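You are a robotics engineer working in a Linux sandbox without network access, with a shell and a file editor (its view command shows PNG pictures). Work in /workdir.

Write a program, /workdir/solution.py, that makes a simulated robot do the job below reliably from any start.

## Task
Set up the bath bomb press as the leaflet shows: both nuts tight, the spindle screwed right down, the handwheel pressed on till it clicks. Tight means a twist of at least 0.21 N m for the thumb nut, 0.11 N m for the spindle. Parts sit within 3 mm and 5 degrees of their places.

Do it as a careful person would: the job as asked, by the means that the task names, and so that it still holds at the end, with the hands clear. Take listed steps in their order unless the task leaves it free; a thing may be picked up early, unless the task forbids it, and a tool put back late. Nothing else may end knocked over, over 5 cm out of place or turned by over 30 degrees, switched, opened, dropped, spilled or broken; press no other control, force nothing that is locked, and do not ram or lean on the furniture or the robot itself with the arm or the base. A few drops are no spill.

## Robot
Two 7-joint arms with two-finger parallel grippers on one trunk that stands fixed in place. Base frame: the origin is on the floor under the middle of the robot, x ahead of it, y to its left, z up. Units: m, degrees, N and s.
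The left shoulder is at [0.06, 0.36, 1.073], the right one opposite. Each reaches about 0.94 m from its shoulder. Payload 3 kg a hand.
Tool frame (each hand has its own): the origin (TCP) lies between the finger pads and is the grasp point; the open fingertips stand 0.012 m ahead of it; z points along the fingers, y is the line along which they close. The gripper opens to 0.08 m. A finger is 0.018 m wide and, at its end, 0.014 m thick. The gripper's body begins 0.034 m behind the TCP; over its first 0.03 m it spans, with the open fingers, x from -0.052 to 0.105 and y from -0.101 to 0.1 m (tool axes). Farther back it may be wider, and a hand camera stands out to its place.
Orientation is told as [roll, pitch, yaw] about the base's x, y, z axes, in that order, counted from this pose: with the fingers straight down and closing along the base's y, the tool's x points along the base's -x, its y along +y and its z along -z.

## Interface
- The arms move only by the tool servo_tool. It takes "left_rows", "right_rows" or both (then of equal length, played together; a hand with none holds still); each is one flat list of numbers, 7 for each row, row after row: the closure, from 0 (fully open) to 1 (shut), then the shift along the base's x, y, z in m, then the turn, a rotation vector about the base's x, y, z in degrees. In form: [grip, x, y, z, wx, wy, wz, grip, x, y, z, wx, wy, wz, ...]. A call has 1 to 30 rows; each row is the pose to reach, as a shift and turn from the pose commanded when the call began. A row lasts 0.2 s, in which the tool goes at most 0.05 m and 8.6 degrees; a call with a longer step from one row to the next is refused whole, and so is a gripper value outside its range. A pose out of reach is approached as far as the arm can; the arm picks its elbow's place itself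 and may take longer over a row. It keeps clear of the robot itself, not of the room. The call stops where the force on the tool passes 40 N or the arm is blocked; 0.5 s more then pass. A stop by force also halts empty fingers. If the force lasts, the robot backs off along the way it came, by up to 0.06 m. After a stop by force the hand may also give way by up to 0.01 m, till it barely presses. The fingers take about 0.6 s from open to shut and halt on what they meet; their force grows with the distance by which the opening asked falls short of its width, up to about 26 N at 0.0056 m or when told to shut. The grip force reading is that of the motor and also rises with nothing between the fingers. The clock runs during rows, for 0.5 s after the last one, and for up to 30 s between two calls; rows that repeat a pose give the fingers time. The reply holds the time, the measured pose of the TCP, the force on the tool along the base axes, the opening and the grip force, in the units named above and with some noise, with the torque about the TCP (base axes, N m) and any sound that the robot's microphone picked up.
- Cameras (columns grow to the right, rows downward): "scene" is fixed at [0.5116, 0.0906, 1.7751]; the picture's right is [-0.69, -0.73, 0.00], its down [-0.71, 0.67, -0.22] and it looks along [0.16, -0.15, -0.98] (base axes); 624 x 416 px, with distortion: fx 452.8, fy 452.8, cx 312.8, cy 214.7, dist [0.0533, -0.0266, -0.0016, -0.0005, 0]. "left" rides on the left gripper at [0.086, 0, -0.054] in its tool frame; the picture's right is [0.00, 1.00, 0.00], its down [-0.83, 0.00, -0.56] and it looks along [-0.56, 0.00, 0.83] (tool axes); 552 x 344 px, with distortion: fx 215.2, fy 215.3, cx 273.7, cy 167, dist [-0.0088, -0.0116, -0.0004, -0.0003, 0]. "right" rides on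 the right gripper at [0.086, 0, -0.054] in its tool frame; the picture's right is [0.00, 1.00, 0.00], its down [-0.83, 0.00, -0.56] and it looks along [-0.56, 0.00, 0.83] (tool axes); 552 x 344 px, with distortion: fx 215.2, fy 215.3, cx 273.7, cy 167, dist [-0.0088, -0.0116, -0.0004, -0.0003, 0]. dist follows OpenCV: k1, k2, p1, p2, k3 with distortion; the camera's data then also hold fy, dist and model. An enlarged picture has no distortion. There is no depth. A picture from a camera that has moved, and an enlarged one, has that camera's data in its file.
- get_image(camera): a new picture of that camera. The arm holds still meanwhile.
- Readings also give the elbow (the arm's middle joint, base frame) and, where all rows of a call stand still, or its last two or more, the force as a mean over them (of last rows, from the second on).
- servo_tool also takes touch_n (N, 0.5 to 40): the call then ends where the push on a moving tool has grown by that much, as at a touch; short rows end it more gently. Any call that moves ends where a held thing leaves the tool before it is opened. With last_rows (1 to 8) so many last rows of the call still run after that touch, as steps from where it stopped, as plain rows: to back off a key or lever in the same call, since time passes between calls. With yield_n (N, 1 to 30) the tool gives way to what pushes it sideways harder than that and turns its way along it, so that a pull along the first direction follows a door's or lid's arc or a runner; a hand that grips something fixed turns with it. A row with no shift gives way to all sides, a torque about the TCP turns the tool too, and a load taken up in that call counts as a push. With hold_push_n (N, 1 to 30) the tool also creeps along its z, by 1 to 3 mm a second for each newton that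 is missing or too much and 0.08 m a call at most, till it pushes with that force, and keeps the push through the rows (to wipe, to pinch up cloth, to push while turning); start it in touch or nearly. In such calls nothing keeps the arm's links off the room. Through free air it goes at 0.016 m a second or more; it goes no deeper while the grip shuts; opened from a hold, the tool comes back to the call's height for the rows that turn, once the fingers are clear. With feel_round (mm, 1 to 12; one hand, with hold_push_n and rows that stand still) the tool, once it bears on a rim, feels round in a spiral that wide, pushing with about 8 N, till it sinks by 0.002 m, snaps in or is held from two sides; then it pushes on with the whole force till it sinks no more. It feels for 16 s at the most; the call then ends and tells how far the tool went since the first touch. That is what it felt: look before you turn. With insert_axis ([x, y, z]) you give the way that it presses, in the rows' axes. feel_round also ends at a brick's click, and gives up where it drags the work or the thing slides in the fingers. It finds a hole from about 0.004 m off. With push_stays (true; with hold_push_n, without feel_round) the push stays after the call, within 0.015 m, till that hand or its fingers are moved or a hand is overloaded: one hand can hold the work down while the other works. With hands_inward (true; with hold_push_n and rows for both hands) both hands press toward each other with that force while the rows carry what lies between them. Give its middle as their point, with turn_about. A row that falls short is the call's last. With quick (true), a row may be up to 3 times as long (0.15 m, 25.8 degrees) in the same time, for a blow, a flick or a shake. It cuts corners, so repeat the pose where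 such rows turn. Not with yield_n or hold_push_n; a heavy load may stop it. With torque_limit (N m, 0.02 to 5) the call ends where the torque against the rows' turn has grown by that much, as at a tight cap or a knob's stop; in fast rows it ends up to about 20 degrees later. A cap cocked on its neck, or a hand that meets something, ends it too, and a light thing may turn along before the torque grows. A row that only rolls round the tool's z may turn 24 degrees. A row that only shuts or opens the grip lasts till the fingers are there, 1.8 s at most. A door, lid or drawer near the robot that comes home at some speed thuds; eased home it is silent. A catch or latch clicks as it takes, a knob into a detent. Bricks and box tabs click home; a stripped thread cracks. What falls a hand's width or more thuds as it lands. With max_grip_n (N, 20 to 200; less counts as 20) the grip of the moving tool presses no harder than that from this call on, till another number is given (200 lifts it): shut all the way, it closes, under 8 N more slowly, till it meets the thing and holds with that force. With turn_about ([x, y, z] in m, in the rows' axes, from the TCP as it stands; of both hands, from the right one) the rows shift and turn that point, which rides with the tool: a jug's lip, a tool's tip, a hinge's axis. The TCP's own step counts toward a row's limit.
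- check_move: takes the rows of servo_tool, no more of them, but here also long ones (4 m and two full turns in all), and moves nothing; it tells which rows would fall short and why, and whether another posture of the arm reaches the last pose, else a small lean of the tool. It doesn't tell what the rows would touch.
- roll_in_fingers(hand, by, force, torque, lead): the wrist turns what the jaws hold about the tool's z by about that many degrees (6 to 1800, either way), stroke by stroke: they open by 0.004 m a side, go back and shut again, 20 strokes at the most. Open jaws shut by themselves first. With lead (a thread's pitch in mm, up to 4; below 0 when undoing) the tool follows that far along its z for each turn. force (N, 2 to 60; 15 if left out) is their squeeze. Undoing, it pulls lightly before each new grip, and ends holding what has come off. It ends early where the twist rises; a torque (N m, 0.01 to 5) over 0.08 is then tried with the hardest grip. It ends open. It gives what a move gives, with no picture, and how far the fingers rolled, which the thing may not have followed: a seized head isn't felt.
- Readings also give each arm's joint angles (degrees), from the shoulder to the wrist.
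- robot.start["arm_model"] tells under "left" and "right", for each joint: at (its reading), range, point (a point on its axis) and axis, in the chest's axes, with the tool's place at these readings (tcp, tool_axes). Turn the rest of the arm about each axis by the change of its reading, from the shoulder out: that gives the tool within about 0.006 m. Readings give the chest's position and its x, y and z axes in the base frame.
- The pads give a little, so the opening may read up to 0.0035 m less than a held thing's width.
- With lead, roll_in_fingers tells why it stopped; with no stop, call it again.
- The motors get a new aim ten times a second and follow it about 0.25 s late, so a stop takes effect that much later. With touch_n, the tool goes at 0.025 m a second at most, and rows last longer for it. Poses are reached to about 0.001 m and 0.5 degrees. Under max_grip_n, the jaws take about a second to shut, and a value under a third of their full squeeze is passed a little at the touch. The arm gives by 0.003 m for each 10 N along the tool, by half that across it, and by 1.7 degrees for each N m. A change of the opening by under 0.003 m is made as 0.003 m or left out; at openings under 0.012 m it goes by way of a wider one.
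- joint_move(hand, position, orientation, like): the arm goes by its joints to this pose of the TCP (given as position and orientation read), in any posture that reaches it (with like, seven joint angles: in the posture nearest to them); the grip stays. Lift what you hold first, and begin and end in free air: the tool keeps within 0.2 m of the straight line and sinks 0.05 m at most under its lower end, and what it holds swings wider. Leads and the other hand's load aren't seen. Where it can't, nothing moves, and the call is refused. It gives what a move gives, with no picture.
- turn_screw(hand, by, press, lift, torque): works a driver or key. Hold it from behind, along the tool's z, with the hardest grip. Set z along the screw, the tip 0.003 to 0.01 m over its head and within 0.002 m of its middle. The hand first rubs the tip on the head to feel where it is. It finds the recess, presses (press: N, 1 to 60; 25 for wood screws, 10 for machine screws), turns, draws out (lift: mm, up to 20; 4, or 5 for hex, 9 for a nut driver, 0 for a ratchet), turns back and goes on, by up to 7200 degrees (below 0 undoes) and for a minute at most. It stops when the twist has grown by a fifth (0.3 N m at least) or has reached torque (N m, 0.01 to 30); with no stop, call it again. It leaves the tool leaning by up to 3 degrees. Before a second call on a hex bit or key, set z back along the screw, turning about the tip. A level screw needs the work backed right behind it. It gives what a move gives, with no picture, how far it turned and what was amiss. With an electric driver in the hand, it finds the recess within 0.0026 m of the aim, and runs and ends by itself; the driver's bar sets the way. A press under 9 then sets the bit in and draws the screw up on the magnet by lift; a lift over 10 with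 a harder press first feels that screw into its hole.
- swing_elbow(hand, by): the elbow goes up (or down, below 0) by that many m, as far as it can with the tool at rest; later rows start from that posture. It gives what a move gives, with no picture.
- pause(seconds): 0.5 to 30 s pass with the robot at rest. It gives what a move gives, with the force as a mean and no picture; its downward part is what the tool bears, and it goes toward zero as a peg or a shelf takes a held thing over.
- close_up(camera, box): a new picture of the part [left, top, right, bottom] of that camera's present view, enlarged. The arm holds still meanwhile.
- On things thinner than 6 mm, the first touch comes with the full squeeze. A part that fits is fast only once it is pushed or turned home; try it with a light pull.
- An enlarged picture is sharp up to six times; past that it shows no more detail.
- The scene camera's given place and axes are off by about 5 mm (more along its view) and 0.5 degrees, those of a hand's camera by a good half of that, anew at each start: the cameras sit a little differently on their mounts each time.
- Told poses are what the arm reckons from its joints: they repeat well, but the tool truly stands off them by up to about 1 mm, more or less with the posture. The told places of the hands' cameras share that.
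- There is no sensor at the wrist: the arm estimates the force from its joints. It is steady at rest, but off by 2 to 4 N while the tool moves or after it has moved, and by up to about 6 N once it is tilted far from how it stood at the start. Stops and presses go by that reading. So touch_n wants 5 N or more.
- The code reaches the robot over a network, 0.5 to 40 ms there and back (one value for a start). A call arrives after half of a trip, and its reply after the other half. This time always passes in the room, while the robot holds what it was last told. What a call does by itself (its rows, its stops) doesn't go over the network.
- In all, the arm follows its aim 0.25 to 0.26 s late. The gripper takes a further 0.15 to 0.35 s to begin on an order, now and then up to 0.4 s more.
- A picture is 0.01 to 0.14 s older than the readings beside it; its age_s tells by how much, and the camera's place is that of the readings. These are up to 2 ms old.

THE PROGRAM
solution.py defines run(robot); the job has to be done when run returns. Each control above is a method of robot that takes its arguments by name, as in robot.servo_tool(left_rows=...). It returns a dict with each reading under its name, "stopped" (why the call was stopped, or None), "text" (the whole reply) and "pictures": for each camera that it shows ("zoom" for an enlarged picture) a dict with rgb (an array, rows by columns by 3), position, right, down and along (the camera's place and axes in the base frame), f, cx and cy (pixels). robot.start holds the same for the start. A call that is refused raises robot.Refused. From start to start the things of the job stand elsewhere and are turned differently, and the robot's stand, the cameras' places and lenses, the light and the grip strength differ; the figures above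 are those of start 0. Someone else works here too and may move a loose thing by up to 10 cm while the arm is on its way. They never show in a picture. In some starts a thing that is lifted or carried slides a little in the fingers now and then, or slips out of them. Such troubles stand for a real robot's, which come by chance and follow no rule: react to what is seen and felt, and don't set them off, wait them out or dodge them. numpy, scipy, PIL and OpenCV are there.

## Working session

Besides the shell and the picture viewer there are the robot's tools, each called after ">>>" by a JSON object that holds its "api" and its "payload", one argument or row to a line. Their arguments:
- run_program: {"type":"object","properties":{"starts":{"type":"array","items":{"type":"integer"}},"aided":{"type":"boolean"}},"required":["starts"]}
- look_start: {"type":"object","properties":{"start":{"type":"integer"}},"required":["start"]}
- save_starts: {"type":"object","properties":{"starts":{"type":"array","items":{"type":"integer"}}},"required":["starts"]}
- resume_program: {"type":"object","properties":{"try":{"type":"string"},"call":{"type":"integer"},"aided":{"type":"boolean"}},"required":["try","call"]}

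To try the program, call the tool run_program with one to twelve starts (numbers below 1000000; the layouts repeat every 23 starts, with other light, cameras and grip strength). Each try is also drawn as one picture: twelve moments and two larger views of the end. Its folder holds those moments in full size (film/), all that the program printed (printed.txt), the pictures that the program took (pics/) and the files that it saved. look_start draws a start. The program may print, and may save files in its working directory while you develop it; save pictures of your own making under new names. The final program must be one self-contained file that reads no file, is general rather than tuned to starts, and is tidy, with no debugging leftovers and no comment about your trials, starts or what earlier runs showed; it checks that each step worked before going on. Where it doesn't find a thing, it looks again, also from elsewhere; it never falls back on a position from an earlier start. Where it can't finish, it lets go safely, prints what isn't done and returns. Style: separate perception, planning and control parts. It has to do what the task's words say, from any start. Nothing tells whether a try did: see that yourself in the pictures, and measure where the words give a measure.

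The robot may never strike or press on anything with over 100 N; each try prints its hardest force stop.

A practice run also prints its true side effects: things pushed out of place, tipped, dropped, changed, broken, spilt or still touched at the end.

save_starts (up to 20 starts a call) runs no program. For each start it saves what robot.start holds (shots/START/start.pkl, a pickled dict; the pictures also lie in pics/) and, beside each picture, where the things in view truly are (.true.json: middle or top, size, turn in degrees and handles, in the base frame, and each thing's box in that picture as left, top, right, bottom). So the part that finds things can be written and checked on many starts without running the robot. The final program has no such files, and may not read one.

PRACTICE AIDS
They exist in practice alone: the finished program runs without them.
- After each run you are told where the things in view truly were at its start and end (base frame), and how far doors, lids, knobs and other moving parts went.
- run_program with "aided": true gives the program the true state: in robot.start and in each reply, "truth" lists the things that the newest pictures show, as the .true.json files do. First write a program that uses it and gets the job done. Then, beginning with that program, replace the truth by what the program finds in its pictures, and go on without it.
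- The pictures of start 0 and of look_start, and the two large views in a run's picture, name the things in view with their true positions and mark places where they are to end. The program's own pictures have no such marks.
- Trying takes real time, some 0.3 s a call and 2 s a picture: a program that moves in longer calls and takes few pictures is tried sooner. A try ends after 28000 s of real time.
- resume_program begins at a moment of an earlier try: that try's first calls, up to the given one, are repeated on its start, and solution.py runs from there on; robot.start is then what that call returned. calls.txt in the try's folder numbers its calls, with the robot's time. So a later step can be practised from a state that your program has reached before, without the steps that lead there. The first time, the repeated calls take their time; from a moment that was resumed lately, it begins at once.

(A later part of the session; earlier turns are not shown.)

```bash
            clear = np.cumprod(np.min(room(self.hand, descent, self.opening, things, 0.02, self.held), 0) > 0.015).sum()
            if clear:
                self.follow(descent[:clear])
            if clear < len(descent) and self.creep(goal):
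                raise Trouble(f'the {self.hand} hand met something on its way down')

    def set_opening(self, opening):
        self.closure = float(np.clip(1 - opening / FULL_OPENING, 0, 1))
        if abs(opening - self.opening) > MM:
            self.play([self.tool] * 3)

    def take(self, part, width):
        self.set_opening(0)
        if not 0.55 * width - MM < self.opening < width + 5 * MM:
            raise Trouble(f'the fingers missed the {part.shape.name}')
        self.held, self.held_width = Thing(part.shape, relative(self.tool, part.pose)), self.opening

    def release(self, opening):
        self.held = None
        self.set_opening(opening)

    def push_down(self, force, **options):
        self.play([self.tool] * 15, hold_push_n=force, insert_axis=[0, 0, -1], **options)

    def screw(self, degrees, lead, torque):
        """Turns what lies between the fingers; tells whether it met the torque, and how far it went."""
        reply = self.read(self.robot.roll_in_fingers(hand=self.hand, by=degrees, force=15, torque=torque, lead=lead))
        self.closure = float(np.clip(1 - self.opening / FULL_OPENING, 0, 1))
        return 'torque' in (reply['stopped'] or ''), abs(reply.get('fingers rolled') or 0)

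    def look(self, point=None, radius=1.0):
        """An enlarged picture of the room round a point, or of all that the camera sees."""
        size = np.array(self.lens.rgb.shape[1::-1], float)
        self.lens.told = self.tool @ self.mount
        middle, half = size / 2, size / 2 - 1
        if point is not None:
            middle = self.lens.project(point)[0]
            half = half * np.clip(radius * self.lens.scale(point) / half[1], 0.18, 1)
        middle = np.clip(middle, half, size - half)
        box = [int(value) for value in (*(middle - half), *(middle + half))]
        picture = self.robot.close_up(camera=self.hand, box=box)['pictures']['zoom']
        return View(picture, self.camera, self.tool, self.opening)

E
cat > p6_task.py <<'E'
# ======================================================================================
# The job
# ======================================================================================

# Heights are those of the part's underside over the table: where it meets its guide,
# where it comes to rest when let go, and where it ends up.
Step = namedtuple('Step', 'name shape guide along entry rest seat lead torque', defaults=(None, None))
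STEPS = [
    Step('cup in the ring', CUP, STAND, 0, 20, 14, 14),
    Step('sleeve over the cup', SLEEVE, CUP, 0, 46, 20, 20),
    Step('plunger in the sleeve', PLUNGER, SLEEVE, 0, 77, 46, 46),
    Step('crossbar on the posts', CROSSBAR, STAND, 0, 165, 135, 135),
    Step('first thumb nut tight', NUT, STAND, POSTS[0], 165, 154.5, 147, 1.25, 0.42),
    Step('second thumb nut tight', NUT, STAND, POSTS[1], 165, 154.5, 147, 1.25, 0.42),
    Step('spindle screwed down', SPINDLE, CROSSBAR, 0, 152, 130, 120, 1.75, 0.28),
    Step('handwheel pressed on', WHEEL, SPINDLE, 0, 184, 174, 173),
]
SCREW_GRIPS = {NUT: 0.0155, SPINDLE: 0.051}
ATTEMPTS = 6
AWKWARD = 3.5


class Job:
    def __init__(self, robot):
        self.robot, self.scene = robot, Scene()
        self.arms = {hand: Arm(robot, hand) for hand in SIDES}
        self.last_seen = {}
        self.board_slide = None

    # ---- Moving and looking ----

    def park(self, arm):
        if length(origin(arm.tool) - origin(parking(arm.hand))) > 0.02:
            arm.travel(parking(arm.hand), self.scene.things)

    def use(self, hand):
        """This arm, once the other is out of its way."""
        for arm in self.arms.values():
            if arm.hand != hand:
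                self.park(arm)
        return self.arms[hand]

    def views_of(self, thing, distance=0.17, count=2, margin=0.025, hand=None):
        """Pictures of a thing from different sides, with the hand that is at work if it is near enough."""
        far = {name: length(thing.centre - SHOULDERS[name]) + 0.08 * (origin(arm.tool)[0] < 0.46) for name, arm in self.arms.items()}
        arm = self.use(hand or min(far, key=far.get))
        arm.set_opening(max(arm.opening, 0.06))
        views = []
        for tool in viewpoints(arm.hand, thing, self.scene.things, distance, arm.tool, count):
            arm.travel(tool, self.scene.things)
            views.append(arm.look(thing.centre, thing.shape.radius + margin))
        return views

    def overview(self, spot):
        return self.views_of(Thing(BOARD, shift([spot[0], spot[1], TABLE])), distance=0.36, count=3, margin=0.02)

    # ---- Finding things ----

    def survey(self):
        """Finds the stand, the boards and the parts, and calibrates both cameras on them."""
        scene = self.scene = Scene()
        views = []
        for hand, side in SIDES.items():
            arm = self.use(hand)
            arm.set_opening(FULL_OPENING)
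            own = []
            for x, y, yaw in ((0.53, 0.25, 0), (0.64, 0.38, -12), (0.66, 0.10, 0)):
                arm.travel(upright(np.array([x, side * y, 1.12]), side * yaw), [])
                own.append(arm.look())
            arm.camera.balance(own)
            views += own
        stand = scene.stand = scene.add(find(STAND, views, scene.things) or self.search(STAND))
        boards = [board for board in (scene.add(find(BOARD, views, scene.things)) for _ in range(2)) if board]
        scene.add(find(LEAFLET, views, scene.things, (0.9, 1.25, -0.45, 0.45)))
        scene.edge = find_table_edge([view.without(scene.things) for view in views],
                                     min(thing.centre[0] for thing in (stand, *boards)) - 0.1)
        close, overviews = [], {}
        for hand in reversed(SIDES):
            close += self.views_of(stand, distance=0.2, count=4, margin=0, hand=hand)
            overviews.update({board: self.overview(board.centre) for board in boards if nearer_hand(board.centre) == hand})
        cameras = [arm.camera for arm in self.arms.values()]
        refine([stand], close, scene.things, FLAT, (6, 4, 3, 2, 1.5, 1, 0.7, 0.7), cameras=cameras)
        for board in boards:
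            refit(board, overviews[board], scene.things, FLAT, 8 * MM, (0, 90))
        scene.things += find_fixtures(boards, sum(overviews.values(), [])) if boards else []
        for shape in (CUP, PLUNGER, CROSSBAR, NUT, NUT, WHEEL, SLEEVE, SPINDLE):
            with_rails = shape not in (CUP, SLEEVE, PLUNGER)
            for board in sorted(boards, key=lambda board: any(rider.shape is RAILS for rider in scene.riders(board)) != with_rails):
                if scene.add(find(shape, overviews[board], scene.things, around(board.centre, 0.24))):
                    break

    def search(self, shape):
        """Looks for a thing where it was last seen, and then all over the table."""
        spots = list(grid((0.66, 0.86), (0, 0.25, -0.25, 0.5, -0.5), [TABLE]))
        if shape in self.last_seen:
            last = self.last_seen[shape]
            spots = [last, *sorted(spots, key=lambda spot: length(spot - last))]
        for spot in spots:
            views = self.overview(spot)
            thing = views and find(shape, views, self.scene.things, around(spot, 0.2))
            if thing and (shape is STAND or self.inspect(self.scene.add(thing))):
                return thing
        raise Trouble(f'the {shape.name} is nowhere to be seen')

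    def inspect(self, part):
        """Measures a loose part from close by and returns the views; forgets it if it is gone."""
        views = self.views_of(part)
        found = views and find(part.shape, views, self.scene.others(part), around(part.centre, 0.04), part.pose)
        if not found:
            self.lose(part)
            return None
        part.pose, part.views = found.pose, views
        return views

    def lose(self, part):
        self.last_seen[part.shape] = part.centre
        self.scene.forget(part)

    def locate(self, shape):
        """A loose part of this shape, freshly measured; of two, the one that lies more in the open."""
        def openness(part):
            return nearest(part.centre[None], self.scene.others(part), 0.05)

        for part in sorted(self.scene.loose(shape), key=openness, reverse=True)[:1]:
            if self.inspect(part):
                return part
        return self.search(shape)

    def find_stand(self):
        """Measures the stand again, wherever it went, along with what is fitted to it."""
        scene, stand = self.scene, self.scene.stand
        before = stand.pose
        if not refit(stand, self.views_of(stand, distance=0.22, margin=0), scene.things, FLAT, 8 * MM):
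            views = self.overview(stand.centre)
            found = find(STAND, views, [thing for thing in scene.others(stand) if thing not in scene.fitted])
            if not found:
                raise Trouble('the stand is not where it was')
            stand.pose = min(found.pose @ about(Z, [0, 180]), key=lambda pose: length(turn_between(before, pose)))
        scene.carry(scene.fitted, stand.pose @ np.linalg.inv(before))

    # ---- Making room ----

    def drag(self, handle, slide, moving):
        """Slides the stand by a hook in its ring, or a board by its holder."""
        plan = plan_drag(handle, slide, self.scene.things, moving)
        if plan is None:
            return False
        hand, tool, opening = plan
        arm, hooked = self.use(hand), handle.shape is STAND
        arm.set_opening(0 if hooked else opening)
        arm.travel(tool @ shift(-0.03 * Z), self.scene.things)
        if not refit(handle, [arm.look(origin(tool), 0.07)], self.scene.things, GUIDE):
            raise Trouble(f'the {handle.shape.name} is not where it was')
        if arm.creep(tool) or hooked and not arm.creep(shift(-0.021 * Z) @ tool):
            raise Trouble(f'the fingers missed the {handle.shape.name}')
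        if hooked:
            arm.nudge(1.5 * MM * Z)
        arm.set_opening(HOOK_OPENING if hooked else 0)
        start = arm.tool
        arm.play(leg(hand, start, shift(slide) @ start, 5 * MM))
        self.scene.carry(moving, shift((origin(arm.tool) - origin(start)) * (1, 1, 0)))
        arm.set_opening(0 if hooked else opening)
        arm.nudge(-APPROACH * axis_of(arm.tool))
        return True

    def bring_stand_near(self):
        """Screwing needs the hand straight over the work, so the stand has to be within that reach."""
        scene = self.scene
        hand = nearer_hand(np.mean([thing.centre for thing in scene.loose(NUT) + scene.loose(SPINDLE) or [scene.stand]], 0))
        for tolerance in (0.004, 0.012, 0.012):
            slide = stand_slide(scene.stand, scene.things, scene.edge, hand)
            if length(slide) < tolerance or not self.drag(scene.stand, slide, [scene.stand]):
                return
            self.find_stand()

    def slide_board(self, slide=None):
        """Slides the board with the holder, by default toward the robot; tells whether it moved."""
        scene = self.scene
        for holder in scene.loose(HOLDER):
            board = min(scene.loose(BOARD), key=lambda board: length(board.centre - holder.centre))
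            slide = board_slide(board, scene.things, scene.edge) if slide is None else slide
            if length(slide) > 0.01 and self.drag(holder, slide, [board, *scene.riders(board)]):
                before = board.pose
                if refit(board, self.overview(board.centre), scene.things, FLAT, 8 * MM):
                    scene.carry([holder, *scene.loose(RAILS)], board.pose @ np.linalg.inv(before))
                self.board_slide = slide
                return True
        return False

    # ---- Handling parts ----

    def goal(self, step, height, guide=None):
        """The pose on the press, at a height in mm, that a step's part is to take."""
        guide = guide or self.scene.stand
        point = to_world(guide.pose, step.along * MM * X)
        return shift([point[0], point[1], TABLE + height * MM]) @ about(Z, heading(axis_of(self.scene.stand.pose, 0)))

    def pick(self, part, move):
        """Grasps a part and lifts it clear, after a last look from just above it."""
        arm, before = self.use(move.hand), part.pose
        arm.set_opening(move.opening)
        arm.travel(move.pick @ shift(-APPROACH * Z), self.scene.things)
        view = arm.look(part.centre, part.shape.radius + 0.02)
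        refine([part], [*part.views, view], self.scene.things, LOOSE, (1.5, 1, 0.7))
        if not convincing(match(part, [view], self.scene.things, 1.5)):
            raise Trouble(f'the {part.shape.name} has been moved')
        tool = part.pose @ relative(before, move.pick)
        if arm.creep(tool) and length(origin(tool) - origin(arm.tool)) > 3 * MM:
            raise Trouble(f'the fingers met something beside the {part.shape.name}')
        arm.take(part, move.width)
        self.lose(part)
        arm.nudge(0.05 * Z)
        self.measure_grip(arm)
        return arm

    def measure_grip(self, arm):
        """Sees how the part sits in the fingers; returns the picture."""
        view = arm.look(arm.part.centre - 0.01 * Z, arm.held.shape.radius + 0.02)
        pose = gauge(arm.held, view, self.scene.things)
        if pose is not None:
            arm.held.pose = pose
        return view

    def let_go(self, arm, opening):
        """Opens the fingers and backs away; returns the part where it was left."""
        part = self.scene.add(arm.part)
        arm.release(opening)
        arm.nudge(-APPROACH * axis_of(arm.tool), 0.008)
        return part

    def put_down(self, arm, opening, targets):
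        """Sets the held part down at the first of these resting poses that the hand can reach."""
        for target in targets:
            tool = plan_placing(arm.hand, arm.held, opening, target, self.scene.things)
            if tool is not None:
                arm.travel(shift(0.025 * Z) @ tool, self.scene.things)
                break
        arm.creep(shift((TABLE - 0.01 - origin(arm.tool)[2]) * Z) @ arm.tool, touch=7)
        return self.let_go(arm, opening)

    def insert(self, arm, step, opening):
        """Lowers the held part onto its guide, steering by a picture that shows both."""
        things = self.scene.things
        guide = next(thing for thing in (self.scene.stand, *self.scene.fitted) if thing.shape is step.guide)
        tool = plan_placing(arm.hand, arm.held, opening, self.goal(step, step.rest, guide), things)
        if tool is None:
            raise Trouble(f'the {step.shape.name} cannot be fitted as it is held')
        arm.travel(shift((step.entry + 15 - step.rest) * MM * Z) @ tool, things)

        def aim(height):
            return aligned(arm.part, self.goal(step, height, seen)) @ np.linalg.inv(arm.held.pose)

        def depth():
            return step.entry - (origin(arm.part.pose)[2] - TABLE) / MM

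        enough = step.entry - step.rest - 2.5
        for _ in range(3):
            view = self.measure_grip(arm)
            seen, others = Thing(guide.shape, guide.pose), [arm.part, *self.scene.others(guide)]
            refine([seen], [view], others, GUIDE, (2, 1.5, 1, 0.7, 0.5))
            if not convincing(match(seen, [view], others)):
                raise Trouble('the press is not where it was')
            arm.settle(aim(step.entry + 5))
            arm.creep(aim(step.rest - 3), touch=8)
            if depth() < enough:
                arm.push_down(10, feel_round=3)
            if depth() > (min(enough, 4) if step.lead else enough):
                return self.let_go(arm, opening)
            arm.nudge((depth() + 15) * MM * Z, 5 * MM)
        raise Trouble(f'the {step.shape.name} would not go in')

    def bring(self, step):
        """Takes a step's part to its place on the press, by way of rests where need be."""
        for _ in range(5):
            part = self.locate(step.shape)
            move = plan_move(part, self.goal(step, step.rest), self.scene.things)
            if (move is None or move.cost > AWKWARD and not move.final) and self.board_slide is None and self.slide_board():
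                continue
            if move is None:
                raise Trouble(f'there is no way to take the {step.shape.name}')
            arm = self.pick(part, move)
            if move.final:
                return self.insert(arm, step, move.opening)
            self.put_down(arm, move.opening, [move.target, *resting_poses(step.shape, self.scene.things)])
        raise Trouble(f'the {step.shape.name} keeps landing badly')

    def sits(self, part, step, highest, slant):
        """Whether a part is seen on its guide, no higher than this (mm) and no more slanted."""
        if not refit(part, self.views_of(part), self.scene.things, LOOSE):
            return False
        aside, above, angle = misfit(part, self.goal(step, step.seat))
        return aside < 3.5 * MM and -3 * MM < above < (highest - step.seat) * MM and angle < slant

    def tighten(self, part, step):
        """Screws a part down till it stands still under the step's torque."""
        opening = PINCHES[step.shape][0][2] * MM + 0.012

        def grip_point():
            return origin(self.goal(step, (origin(part.pose)[2] - TABLE) / MM, seen)) + SCREW_GRIPS[step.shape] * Z

        seen = self.scene.stand
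        plan = plan_overhead(grip_point(), opening, self.scene.others(part), sorted(SIDES, key=lambda hand: origin(self.arms[hand].tool)[0] < 0.46))
        if plan is None:
            raise Trouble(f'no hand can stand over the {step.shape.name}')
        arm, tool = self.use(plan[0]), plan[1]
        arm.set_opening(opening)
        arm.travel(shift(0.025 * Z) @ tool, self.scene.things)
        for _ in range(10):
            refine([part], [arm.look(part.centre, part.shape.radius + 0.01)], self.scene.things, GUIDE * (0.3, 0.3, 10, 1, 1, 1), (2, 1.5, 1, 0.7))
            tool = shift(grip_point() - origin(tool)) @ tool
            if origin(arm.tool)[2] > origin(tool)[2] + 5 * MM and arm.creep(shift(MM * Z) @ tool):
                raise Trouble(f'the fingers met something beside the {step.shape.name}')
            arm.settle(tool)
            tight, turned = arm.screw(720, step.lead, step.torque)
            part.pose = shift(-turned / 360 * step.lead * MM * Z) @ part.pose
            if tight and turned < 45:
                arm.nudge(APPROACH * Z, 0.008)
                return
        raise Trouble(f'the {step.shape.name} does not get tight')

    def press_home(self, part):
        """Presses on the handwheel with shut fingers till it clicks."""
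        top = origin(part.pose) + (WHEEL.solids[0].high + 0.0125) * Z
        plan = plan_overhead(top, 0, self.scene.others(part), sorted(SIDES, key=lambda hand: origin(self.arms[hand].tool)[0] < 0.46))
        if plan is None:
            raise Trouble('no hand can stand over the handwheel')
        arm, tool = self.use(plan[0]), plan[1]
        arm.set_opening(0)
        arm.travel(shift(0.02 * Z) @ tool, self.scene.things)
        arm.creep(shift(-6 * MM * Z) @ tool)
        for force in (18, 26, 30):
            if not self.clicked():
                arm.push_down(force)
        arm.nudge(APPROACH * Z, 0.008)
        if not self.clicked():
            raise Trouble('the handwheel did not click')

    def clicked(self):
        return any(sound in arm.heard for arm in self.arms.values() for sound in ('snap', 'click'))

    # ---- The steps ----

    def carry_out(self, step):
        part = next((part for part in self.scene.loose(step.shape) if misfit(part, self.goal(step, step.rest))[0] < 5 * MM), None)
        if part is None or not self.sits(part, step, step.entry - 1, 12):
            for arm in self.arms.values():
                arm.heard = ''
            part = self.bring(step)
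            if not self.sits(part, step, step.entry - 1, 12):
                raise Trouble(f'the {step.shape.name} is not on its guide')
        if step.lead:
            self.tighten(part, step)
        elif step.shape is WHEEL:
            self.press_home(part)
        if step.rest != step.seat and not self.sits(part, step, step.seat + 2.5, 7):
            raise Trouble(f'the {step.shape.name} is not right down')
        self.scene.fitted.append(part)

    def recover(self):
        """Frees the hands after trouble, and sees where the press is now."""
        for arm in self.arms.values():
            arm.read(self.robot.pause(seconds=0.5))
            if arm.held and arm.opening < arm.held_width - max(4 * MM, 0.3 * arm.held_width):
                self.last_seen[arm.held.shape], arm.held = arm.part.centre, None
            if arm.held:
                arm.nudge(0.03 * Z)
                self.put_down(arm, min(arm.opening + 0.012, FULL_OPENING), resting_poses(arm.held.shape, self.scene.things))
            elif origin(arm.tool)[2] < 1.0:
                arm.nudge(-0.03 * axis_of(arm.tool))
        if self.scene.stand:
            self.find_stand()

    def attempt(self, action, *arguments):
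        """Runs an action till it succeeds; tells whether it did."""
        for number in range(ATTEMPTS):
            try:
                if number:
                    self.recover()
                action(*arguments)
                return True
            except (Trouble, self.robot.Refused) as trouble:
                print(f'Trouble: {trouble}.')
        return False

    def tidy_up(self):
        if any(arm.held for arm in self.arms.values()):
            self.recover()
        if self.board_slide is not None and self.slide_board(-self.board_slide):
            self.board_slide = None
        for arm in self.arms.values():
            self.park(arm)

    def run(self):
        remaining = list(STEPS)
        if self.attempt(self.survey) and self.attempt(self.bring_stand_near):
            while remaining and self.attempt(self.carry_out, remaining[0]):
                remaining.pop(0)
        self.attempt(self.tidy_up)
        print('Not done: ' + ', '.join(step.name for step in remaining) + '.' if remaining else 'The press is set up.')


def run(robot):
    Job(robot).run()
E
cd ../dev; cat > harness.py <<'E'


# ---- development harness ----
import time, pickle, traceback, builtins
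np.set_printoptions(precision=4, suppress=True, linewidth=250)
_log = open('log.txt', 'w'); _T = {'t': 0, 'truth': [], 'r0': time.time(), 'calls': 0, 'job': None, 'n': 0}
def log(*a):
    builtins.print('%5.0f/%4.0f #%d' % (_T['t'], time.time() - _T['r0'], _T['calls']), *a, file=_log); _log.flush()
def print(*a):
    log('PRINT', *a); builtins.print(*a)
class Spy:
    def __init__(s, r): s.r = r; s.start = r.start; s.Refused = r.Refused
    def __getattr__(s, n):
        def call(**k):
            _T['calls'] += 1
            r = getattr(s.r, n)(**k); _T['t'] = r.get('time', _T['t'])
            if r.get('pictures') and 'truth' in r: _T['truth'] = r['truth']
            extra = [l for l in r['text'].split('\n') if l and not l.startswith(('left', 'right', 'chest', 'time'))] if n != 'close_up' else []
            if extra and not (len(extra) == 1 and 'touch' in extra[0] and 'touch_n' in k and VERBOSE < 2): log('     .', n, {a: b for a, b in k.items() if 'rows' not in a}, ' | '.join(extra)[:260])
            return r
        return call
_NAMES = {'thumb nut': 'nut'}
def true_of(th):
    c = [t for t in _T['truth'] if t['name'].split()[-1] == _NAMES.get(th.shape.name, th.shape.name)]
    return min(c, key=lambda t: length(np.array(t['centre']) - th.centre)) if c else None
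def tell(th):
    if th is None: return 'None'
    t = true_of(th); s = '%s %s t%.0f' % (th.shape.name, th.centre, angle_between(axis_of(th.pose), Z))
    return s + (' ERR %s t%.0f' % (((th.centre - t['centre']) * 1000).round(1), t['tilt']) if t else '')
def wrap(owner, name, after):
    f = getattr(owner, name) if owner else globals()[name]
    def g(*a, **k):
        r = f(*a, **k); after(r, *a, **k); return r
    setattr(owner, name, g) if owner else globals().__setitem__(name, g)
_bf = [None]
_merit = merit
def merit(thing, found, views):
    v = _merit(thing, found, views); _bf.append((v, found)); return v
def lastfit():
    f = max(_bf[1:], key=lambda x: x[0])[1] if len(_bf) > 1 else None; del _bf[1:]
    return 'e%.2f c%.2f n%d' % f if f else ''
def overlay(tag, things, views, others):
    ims = []
    for v in views[:3]:
        im = v.rgb.copy()
        for t in things:
            s = t and v.sight(t, [o for o in (*others, *things) if o is not t and o], 0.8 * MM)
            if s:
                for u, w in zip(v.project(s.points)[0], s.strengths): cv2.circle(im, tuple((np.clip(u, -999, 999) * 16).round().astype(int).tolist()), 14, (0, 255, 0) if w > .5 else (255, 0, 0), -1, cv2.LINE_AA, 4)
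        ims.append(cv2.resize(im, (552, 344)))
    _T['n'] += 1
    if ims: cv2.imwrite('o%03d_%s.jpg' % (_T['n'], tag.replace(' ', '')), np.hstack(ims)[..., ::-1])
    return 'o%d' % _T['n']
wrap(None, 'find', lambda r, shape, views, known, *a: log('   find', shape.name if r is None else '', tell(r), lastfit(), overlay('find' + shape.name, [r], views, known)))
wrap(None, 'refit', lambda r, th, views, known, *a: log('   refit', r, tell(th), lastfit(), overlay('refit' + th.shape.name, [th], views, known)))
def _g(r, held, view, known):
    th = None if r is None else Thing(held.shape, view.tool @ r)
    log('   gauge', tell(th), lastfit(), r is not None and 'slid %s %s' % (((to_world(r, held.shape.centre) - held.centre) * 1000).round(1), swing(axis_of(held.pose), axis_of(r)).round(1)), overlay('gauge' + held.shape.name, [th], [view], known))
wrap(None, 'gauge', _g)
_refine = refine
def refine(things, views, others, spread, *a, **k):
    import sys
    before = things[0].centre; _refine(things, views, others, spread, *a, **k); who = sys._getframe(1).f_code.co_name
    if who != 'best_fit': log('   refine in', who, tell(things[0]), 'by', ((things[0].centre - before) * 1000).round(1), 'e%.2f c%.2f n%d' % match(things[0], views[-1:], others), overlay(who, things, views[::-1], others), [(c.mount * [1e3, 1e3, 1e3, 1, 1, 1]).round(2) for c in k.get('cameras', ())] or '')
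wrap(None, 'plan_move', lambda m, part, *a: log('  plan', part.shape.name, m and '%s cost %.1f lean %.0f w%.0f/%.0f final %s' % (m.hand, m.cost, angle_between(axis_of(m.pick), -Z), m.width * 1e3, m.opening * 1e3, m.final)))
wrap(None, 'stand_slide', lambda r, *a: log('  stand_slide', r))
wrap(None, 'find_table_edge', lambda r, *a: log('   edge', origin(r.pose), heading(axis_of(r.pose, 0))))
def _st(a): return 'p %s lean %.1f open %.4f' % (origin(a.tool), angle_between(axis_of(a.tool), -Z), a.opening) + (' bottom %.1f' % ((origin(a.part.pose)[2] - TABLE) * 1000) if a.held else '')
wrap(Arm, 'creep', lambda r, a, g, **k: (r or a.held) and log('    creep touched', r, _st(a), 'short', ((origin(g) - origin(a.tool)) * 1000).round(1)))
wrap(Arm, 'take', lambda r, a, *b: log('    take', _st(a)))
wrap(Arm, 'push_down', lambda r, a, *b, **k: log('    push', _st(a)))
wrap(Arm, 'screw', lambda r, a, *b: log('    screw', r, _st(a)))
wrap(Job, 'sits', lambda r, j, part, step, *a: log('  sits', r, np.array(misfit(part, j.goal(step, step.seat))) * [1e3, 1e3, 1]))
def _save(j, tag):
    st = dict(things=[(t.shape.name, t.pose, t in j.scene.fitted) for t in j.scene.things], edge=j.scene.edge.pose, slide=j.board_slide, calls=_T['calls'],
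              cams={h: (a.camera.mount, a.camera.grey, a.closure) for h, a in j.arms.items()}, start={k: v for k, v in j.robot.start.items() if k != 'truth'})
    pickle.dump(st, open('state_%s.pkl' % tag, 'wb')); log('DONE', tag)
wrap(Job, 'carry_out', lambda r, j, step: _save(j, str(STEPS.index(step) + 1)))
wrap(Job, 'survey', lambda r, j: _save(j, 's'))
wrap(Job, 'bring_stand_near', lambda r, j: _save(j, '0'))
def run(robot):
    spy = Spy(robot)
    try:
        if RESUME:
            st = pickle.load(open(RESUME, 'rb')); spy.start = st['start']; j = Job(spy); _T['calls'] = st['calls'] - 1
            r = spy.pause(seconds=0.5); shapes = {s.name: s for s in list(globals().values()) if isinstance(s, Shape)}
            for h, a in j.arms.items(): a.read(r); a.camera.mount, a.camera.grey, a.closure = st['cams'][h]
            for n, p, f in st['things']:
                t = j.scene.add(Thing(shapes[n], p))
                if f: j.scene.fitted.append(t)
            j.scene.stand = j.scene.loose(STAND)[0]; j.scene.edge = Thing(TABLE_EDGE, st['edge']); j.board_slide = st['slide']
            j.survey = lambda: None
            if not RESUME.endswith('_s.pkl'): j.bring_stand_near = lambda: None
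            done = len(j.scene.fitted); co = j.carry_out
            j.carry_out = lambda step: STEPS.index(step) >= done and co(step)
        else: j = Job(spy)
        exec(EXTRA, globals(), locals())
        j.run()
    except BaseException:
        log(traceback.format_exc())
E
cat > ../build <<'E'
#!/usr/bin/env python
"""build [final | RESUME=path STOP=n EXTRA=file]"""
import sys,glob
src='\n\n'.join(open(f).read().rstrip('\n')+'\n' for f in sorted(glob.glob('/workdir/src/p*.py')))
if 'final' not in sys.argv:
    o=dict(a.split('=',1) for a in sys.argv[1:])
    extra=open(o['EXTRA']).read() if 'EXTRA' in o else ''
    if 'STOP' in o: extra+='\ndel STEPS[%s:]'%o['STOP']
    src+='\nRESUME=%r\nVERBOSE=%s\nEXTRA=%r\nATTEMPTS=%s\n'%(o.get('RESUME'),o.get('V',1),extra,o.get('ATTEMPTS','ATTEMPTS'))+open('/workdir/dev/harness.py').read()
compile(src,'solution.py','exec');open('/workdir/solution.py','w').write(src)
E
chmod +x ../build; cd ..; ./build STOP=4 ATTEMPTS=2; python -c "import pyflakes" 2>&1; wc -l solution.py
```

```text
Traceback (most recent call last):
  File "<string>", line 1, in <module>
    import pyflakes
ModuleNotFoundError: No module named 'pyflakes'
1829 solution.py
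```

>>> {"api": "run_program", "payload": {
  "starts": [4],
  "aided": true
}}

```text
start 4: the program ran to its end; ended at 329 s after 188 calls; force stops 0; side effects: none; picture: runs/018_start4/film.png
truly, at the start (base frame, m): press stand middle [0.784, -0.021, 0.822], turned 60.0 degrees; pink mold cup middle [0.645, 0.326, 0.766], turned 113.0 degrees; mold sleeve middle [0.753, 0.375, 0.779], turned -126.0 degrees; purple plunger middle [0.823, 0.179, 0.787], turned -38.0 degrees; crossbar middle [0.758, -0.275, 0.768], turned -90.0 degrees; thumb nut middle [0.631, -0.222, 0.753], turned -34.0 degrees; thumb nut middle [0.602, -0.296, 0.747], turned -167.0 degrees; spindle middle [0.866, -0.207, 0.764], turned -128.0 degrees; black handwheel middle [0.838, -0.33, 0.763], turned -90.0 degrees; parts board middle [0.758, -0.275, 0.765], turned -90.0 degrees; parts board middle [0.755, 0.269, 0.745], turned -93.0 degrees
truly, at the end (base frame, m): press stand middle [0.704, -0.09, 0.822], turned 36.0 degrees; pink mold cup middle [0.686, 0.161, 0.766], turned 86.0 degrees; mold sleeve middle [0.753, 0.375, 0.779], turned -126.0 degrees; purple plunger middle [0.823, 0.179, 0.787], turned -38.0 degrees; crossbar middle [0.753, -0.298, 0.768], turned -84.0 degrees; thumb nut middle [0.615, -0.225, 0.754], turned -83.0 degrees; thumb nut middle [0.602, -0.296, 0.747], turned -167.0 degrees; spindle middle [0.906, -0.233, 0.753], turned 164.0 degrees; black handwheel middle [0.838, -0.344, 0.763], turned -84.0 degrees
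Trouble: the left arm stopped: stopped in row 6 (left hand): the held thing left the tool; the commanded pose is now the measured one.
Trouble: the cup slipped out of the fingers.
Not done: cup in the ring, sleeve over the cup, plunger in the sleeve, crossbar on the posts.
```

```bash
cd /workdir; ./last 230
```

```text
018_start4
   19/  16 #14    find  stand [ 0.7835 -0.021   0.8224] t0 ERR [-0.5 -0.   0.4] t0 e0.71 c0.68 n2724 o1
   19/  17 #14    find  board [ 0.7575 -0.2737  0.745 ] t0 ERR [ -0.5   1.3 -20. ] t0 e0.72 c0.61 n683 o2
   19/  18 #14    find  board [0.7525 0.2703 0.7451] t0 ERR [ -5.5 545.3 -19.9] t0 e0.57 c0.63 n703 o3
   19/  20 #14    find  leaflet [ 1.0512 -0.0275  0.8725] t0 e0.65 c1.00 n450 o4
   19/  20 #14    edge [0.5475 0.     0.74  ] 0.0
   91/  71 #58    refine in survey stand [ 0.7838 -0.0213  0.8223] t0 ERR [-0.2 -0.3  0.3] t0 by [ 0.3 -0.2 -0.1] e0.61 c0.73 n465 o5 [array([ 1.35, -0.91,  1.55, -0.27, -0.06,  0.19]), array([-1.31,  0.74, -0.5 , -0.01,  0.04, -0
   91/  71 #58    refit True board [ 0.7582 -0.2742  0.7448] t0 ERR [   3.2 -543.2   -0.2] t0 e0.73 c0.61 n354 o6
   91/  71 #58    refit True board [0.755  0.2699 0.7449] t0 ERR [-0.   0.9 -0.1] t0 e0.64 c0.65 n354 o7
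   91/  71 #58    refit True holder [ 0.8381 -0.2195  0.7696] t0 e0.79 c0.84 n153 o8
   91/  72 #58    find  cup [0.6445 0.3262 0.7645] t1 ERR [-0.5  0.2 -1.5] t0 e0.77 c0.68 n464 o9
   91/  73 #58    find  plunger [0.8235 0.1794 0.7859] t0 ERR [ 0.5  0.4 -1.1] t0 e0.73 c0.76 n524 o10
   91/  74 #58    find  crossbar [ 0.7582 -0.2745  0.767 ] t1 ERR [ 0.2  0.5 -1. ] t0 e0.85 c0.48 n621 o11
   91/  74 #58    find  thumb nut [ 0.6019 -0.2959  0.7455] t2 ERR [-0.1  0.1 -1.5] t0 e0.78 c0.85 n247 o12
   91/  75 #58    find  thumb nut [ 0.6305 -0.2219  0.7513] t58 ERR [-0.5  0.1 -1.7] t55 e0.75 c0.69 n250 o13
   91/  76 #58    find  handwheel [ 0.8382 -0.3293  0.7615] t2 ERR [ 0.2  0.7 -1.5] t0 e0.84 c0.87 n190 o14
   91/  78 #58    find  sleeve [0.7528 0.3756 0.7777] t0 ERR [-0.2  0.6 -1.3] t0 e0.74 c1.00 n537 o15
   91/  79 #58    find  spindle [ 0.8659 -0.2056  0.7609] t88 ERR [-0.1  1.4 -3.1] t90 e0.58 c1.00 n296 o16
   91/  79 #58 DONE s
   91/  79 #58   stand_slide [-0.1   -0.015  0.   ]
  115/  93 #65    refit True stand [ 0.7837 -0.0215  0.8224] t0 ERR [-0.3 -0.5  0.4] t0 e0.78 c0.76 n244 o17
  119/  96 #67      . servo_tool {'touch_n': 9} stopped in row 6 (right hand): the force on the tool changed by as much as was asked; the commanded pose now lies on the row's line, as far along as the tool got
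  119/  96 #67     creep touched True p [ 0.7839 -0.0214  0.7673] lean 7.5 open 0.0000 short [-0.1  0.2 -5.3]
  138/ 116 #78    refit False stand [ 0.6867 -0.036   0.8224] t0 ERR [-56.3  52.    0.4] t0 e0.12 c0.36 n870 o18
  150/ 126 #86    find  stand [ 0.7433 -0.088   0.822 ] t0 ERR [ 0.3 -0.   0. ] t0 e0.85 c0.73 n1222 o19
  150/ 126 #86   stand_slide [-0.045  0.     0.   ]
  160/ 133 #91    refit True stand [ 0.7427 -0.0883  0.8222] t0 ERR [-0.3 -0.3  0.2] t0 e0.74 c0.87 n254 o20
  164/ 136 #93      . servo_tool {'touch_n': 9} stopped in row 6 (right hand): the force on the tool changed by as much as was asked; the commanded pose now lies on the row's line, as far along as the tool got
  164/ 136 #93     creep touched True p [ 0.7434 -0.0875  0.7663] lean 0.1 open 0.0000 short [-0.1 -0.5 -4.5]
  180/ 148 #104    refit True stand [ 0.7037 -0.0897  0.822 ] t0 ERR [-0.3  0.3 -0. ] t0 e0.80 c0.73 n877 o21
  180/ 148 #104   stand_slide [-0.01  0.    0.  ]
  180/ 148 #104 DONE 0
  193/ 157 #111    find  cup [0.6446 0.3261 0.7659] t0 ERR [-0.4  0.1 -0.1] t0 e0.80 c0.79 n348 o22
  193/ 158 #111   plan cup left cost 1.0 lean 7 w51/61 final True
  204/ 165 #116    refine in pick cup [0.6445 0.3261 0.7659] t0 ERR [-0.5  0.1 -0.1] t0 by [-0.1  0.  -0. ] e0.69 c0.98 n173 o23 
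  209/ 169 #118     take p [0.6447 0.3266 0.7754] lean 7.4 open 0.0504 bottom 10.4
  210/ 172 #119      . servo_tool {} stopped in row 6 (left hand): the held thing left the tool; the commanded pose is now the measured one
  210/ 172 #119 PRINT Trouble: the left arm stopped: stopped in row 6 (left hand): the held thing left the tool; the commanded pose is now the measured one.
  228/ 183 #130    refit True stand [ 0.7041 -0.0896  0.8218] t0 ERR [ 0.1  0.4 -0.2] t0 e0.81 c0.69 n835 o24
  252/ 199 #143    find  cup [0.6204 0.3271 0.7615] t20 ERR [-0.6  1.1 -0.5] t15 e0.63 c0.72 n525 o25
  259/ 204 #148    find  cup [0.6204 0.3267 0.7616] t15 ERR [-0.6  0.7 -0.4] t15 e0.77 c0.84 n349 o26
  259/ 206 #148   plan cup left cost 0.3 lean 7 w51/61 final False
  268/ 212 #153    refine in pick cup [0.6205 0.3266 0.7616] t15 ERR [-0.5  0.6 -0.4] t15 by [ 0.1 -0.1  0.1] e0.78 c0.96 n165 o27 
  273/ 216 #155     take p [0.6184 0.3264 0.7677] lean 7.0 open 0.0511 bottom 6.7
  274/ 218 #157    gauge cup [0.6209 0.3261 0.811 ] t16 ERR [ 0.9  0.1 -1. ] t15 e0.75 c0.69 n169 slid [-0.7 -0.7  0.3] [-0.  -0.3 -0. ] o28
  280/ 225 #160      . servo_tool {'touch_n': 7} stopped in row 9 (left hand): the force on the tool changed by as much as was asked; the commanded pose now lies on the row's line, as far along as the tool got
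  280/ 225 #160     creep touched True p [0.6822 0.2039 0.7721] lean 22.4 open 0.0511 bottom 9.6 short [ -1.    0.  -42.1]
  290/ 232 #167    find  cup [0.6825 0.2038 0.7656] t0 ERR [-0.5  0.8 -0.4] t0 e0.76 c0.76 n346 o29
  290/ 233 #167   plan cup left cost 0.9 lean 8 w51/61 final True
  297/ 237 #170    refine in pick cup [0.6825 0.2036 0.7656] t0 ERR [-0.5  0.6 -0.4] t0 by [-0.1 -0.2 -0. ] e0.70 c0.94 n173 o30 
  301/ 240 #172     take p [0.682  0.2042 0.7747] lean 7.7 open 0.0504 bottom 10.1
  303/ 243 #174    gauge cup [0.6826 0.2029 0.8151] t0 ERR [ 0.6 -0.1 -0.9] t0 e0.79 c0.85 n173 slid [-0.9 -0.3  0.6] [ 0.  0. -0.] o31
  305/ 245 #175      . servo_tool {} heard: thud | stopped in row 7 (left hand): the held thing left the tool; the commanded pose is now the measured one
  305/ 245 #175 PRINT Trouble: the cup slipped out of the fingers.
  321/ 255 #185    refit True stand [ 0.7039 -0.0895  0.8219] t0 ERR [-0.1  0.5 -0.1] t0 e0.81 c0.75 n832 o32
  329/ 259 #188 PRINT Not done: cup in the ring, sleeve over the cup, plunger in the sleeve, crossbar on the posts.
```

```bash
cd /workdir && ls && wc -l src/* dev/* && cat build && cat src/p1_geometry.py src/p2_*.py
```

```text
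build
dev
last
mont.py
pics
runs
shots
solution.py
src
start0
    190 src/p1_geometry.py
    164 src/p2_models.py
    467 src/p3_perception.py
    374 src/p4_planning.py
    123 src/p5_control.py
    403 src/p6_task.py
      0 dev/__pycache__
     27 dev/e1.py
     21 dev/e10.py
     35 dev/e11.py
     18 dev/e12.py
     21 dev/e13.py
      9 dev/e14.py
     37 dev/e2.py
     27 dev/e3.py
     29 dev/e4.py
     16 dev/e5.py
     16 dev/e6.py
     27 dev/e7.py
     21 dev/e8.py
     32 dev/e9.py
    100 dev/harness.py
     59 dev/lib0.py
    109 dev/meas.py
     26 dev/meas2.py
     36 dev/off.py
      0 dev/stand.pkl
     30 dev/t1.py
     13 dev/t2.py
      9 dev/t3.py
     28 dev/t4.py
     21 dev/t5.py
      8 dev/t6.py
   2496 totalwc: dev/__pycache__: Is a directory
```

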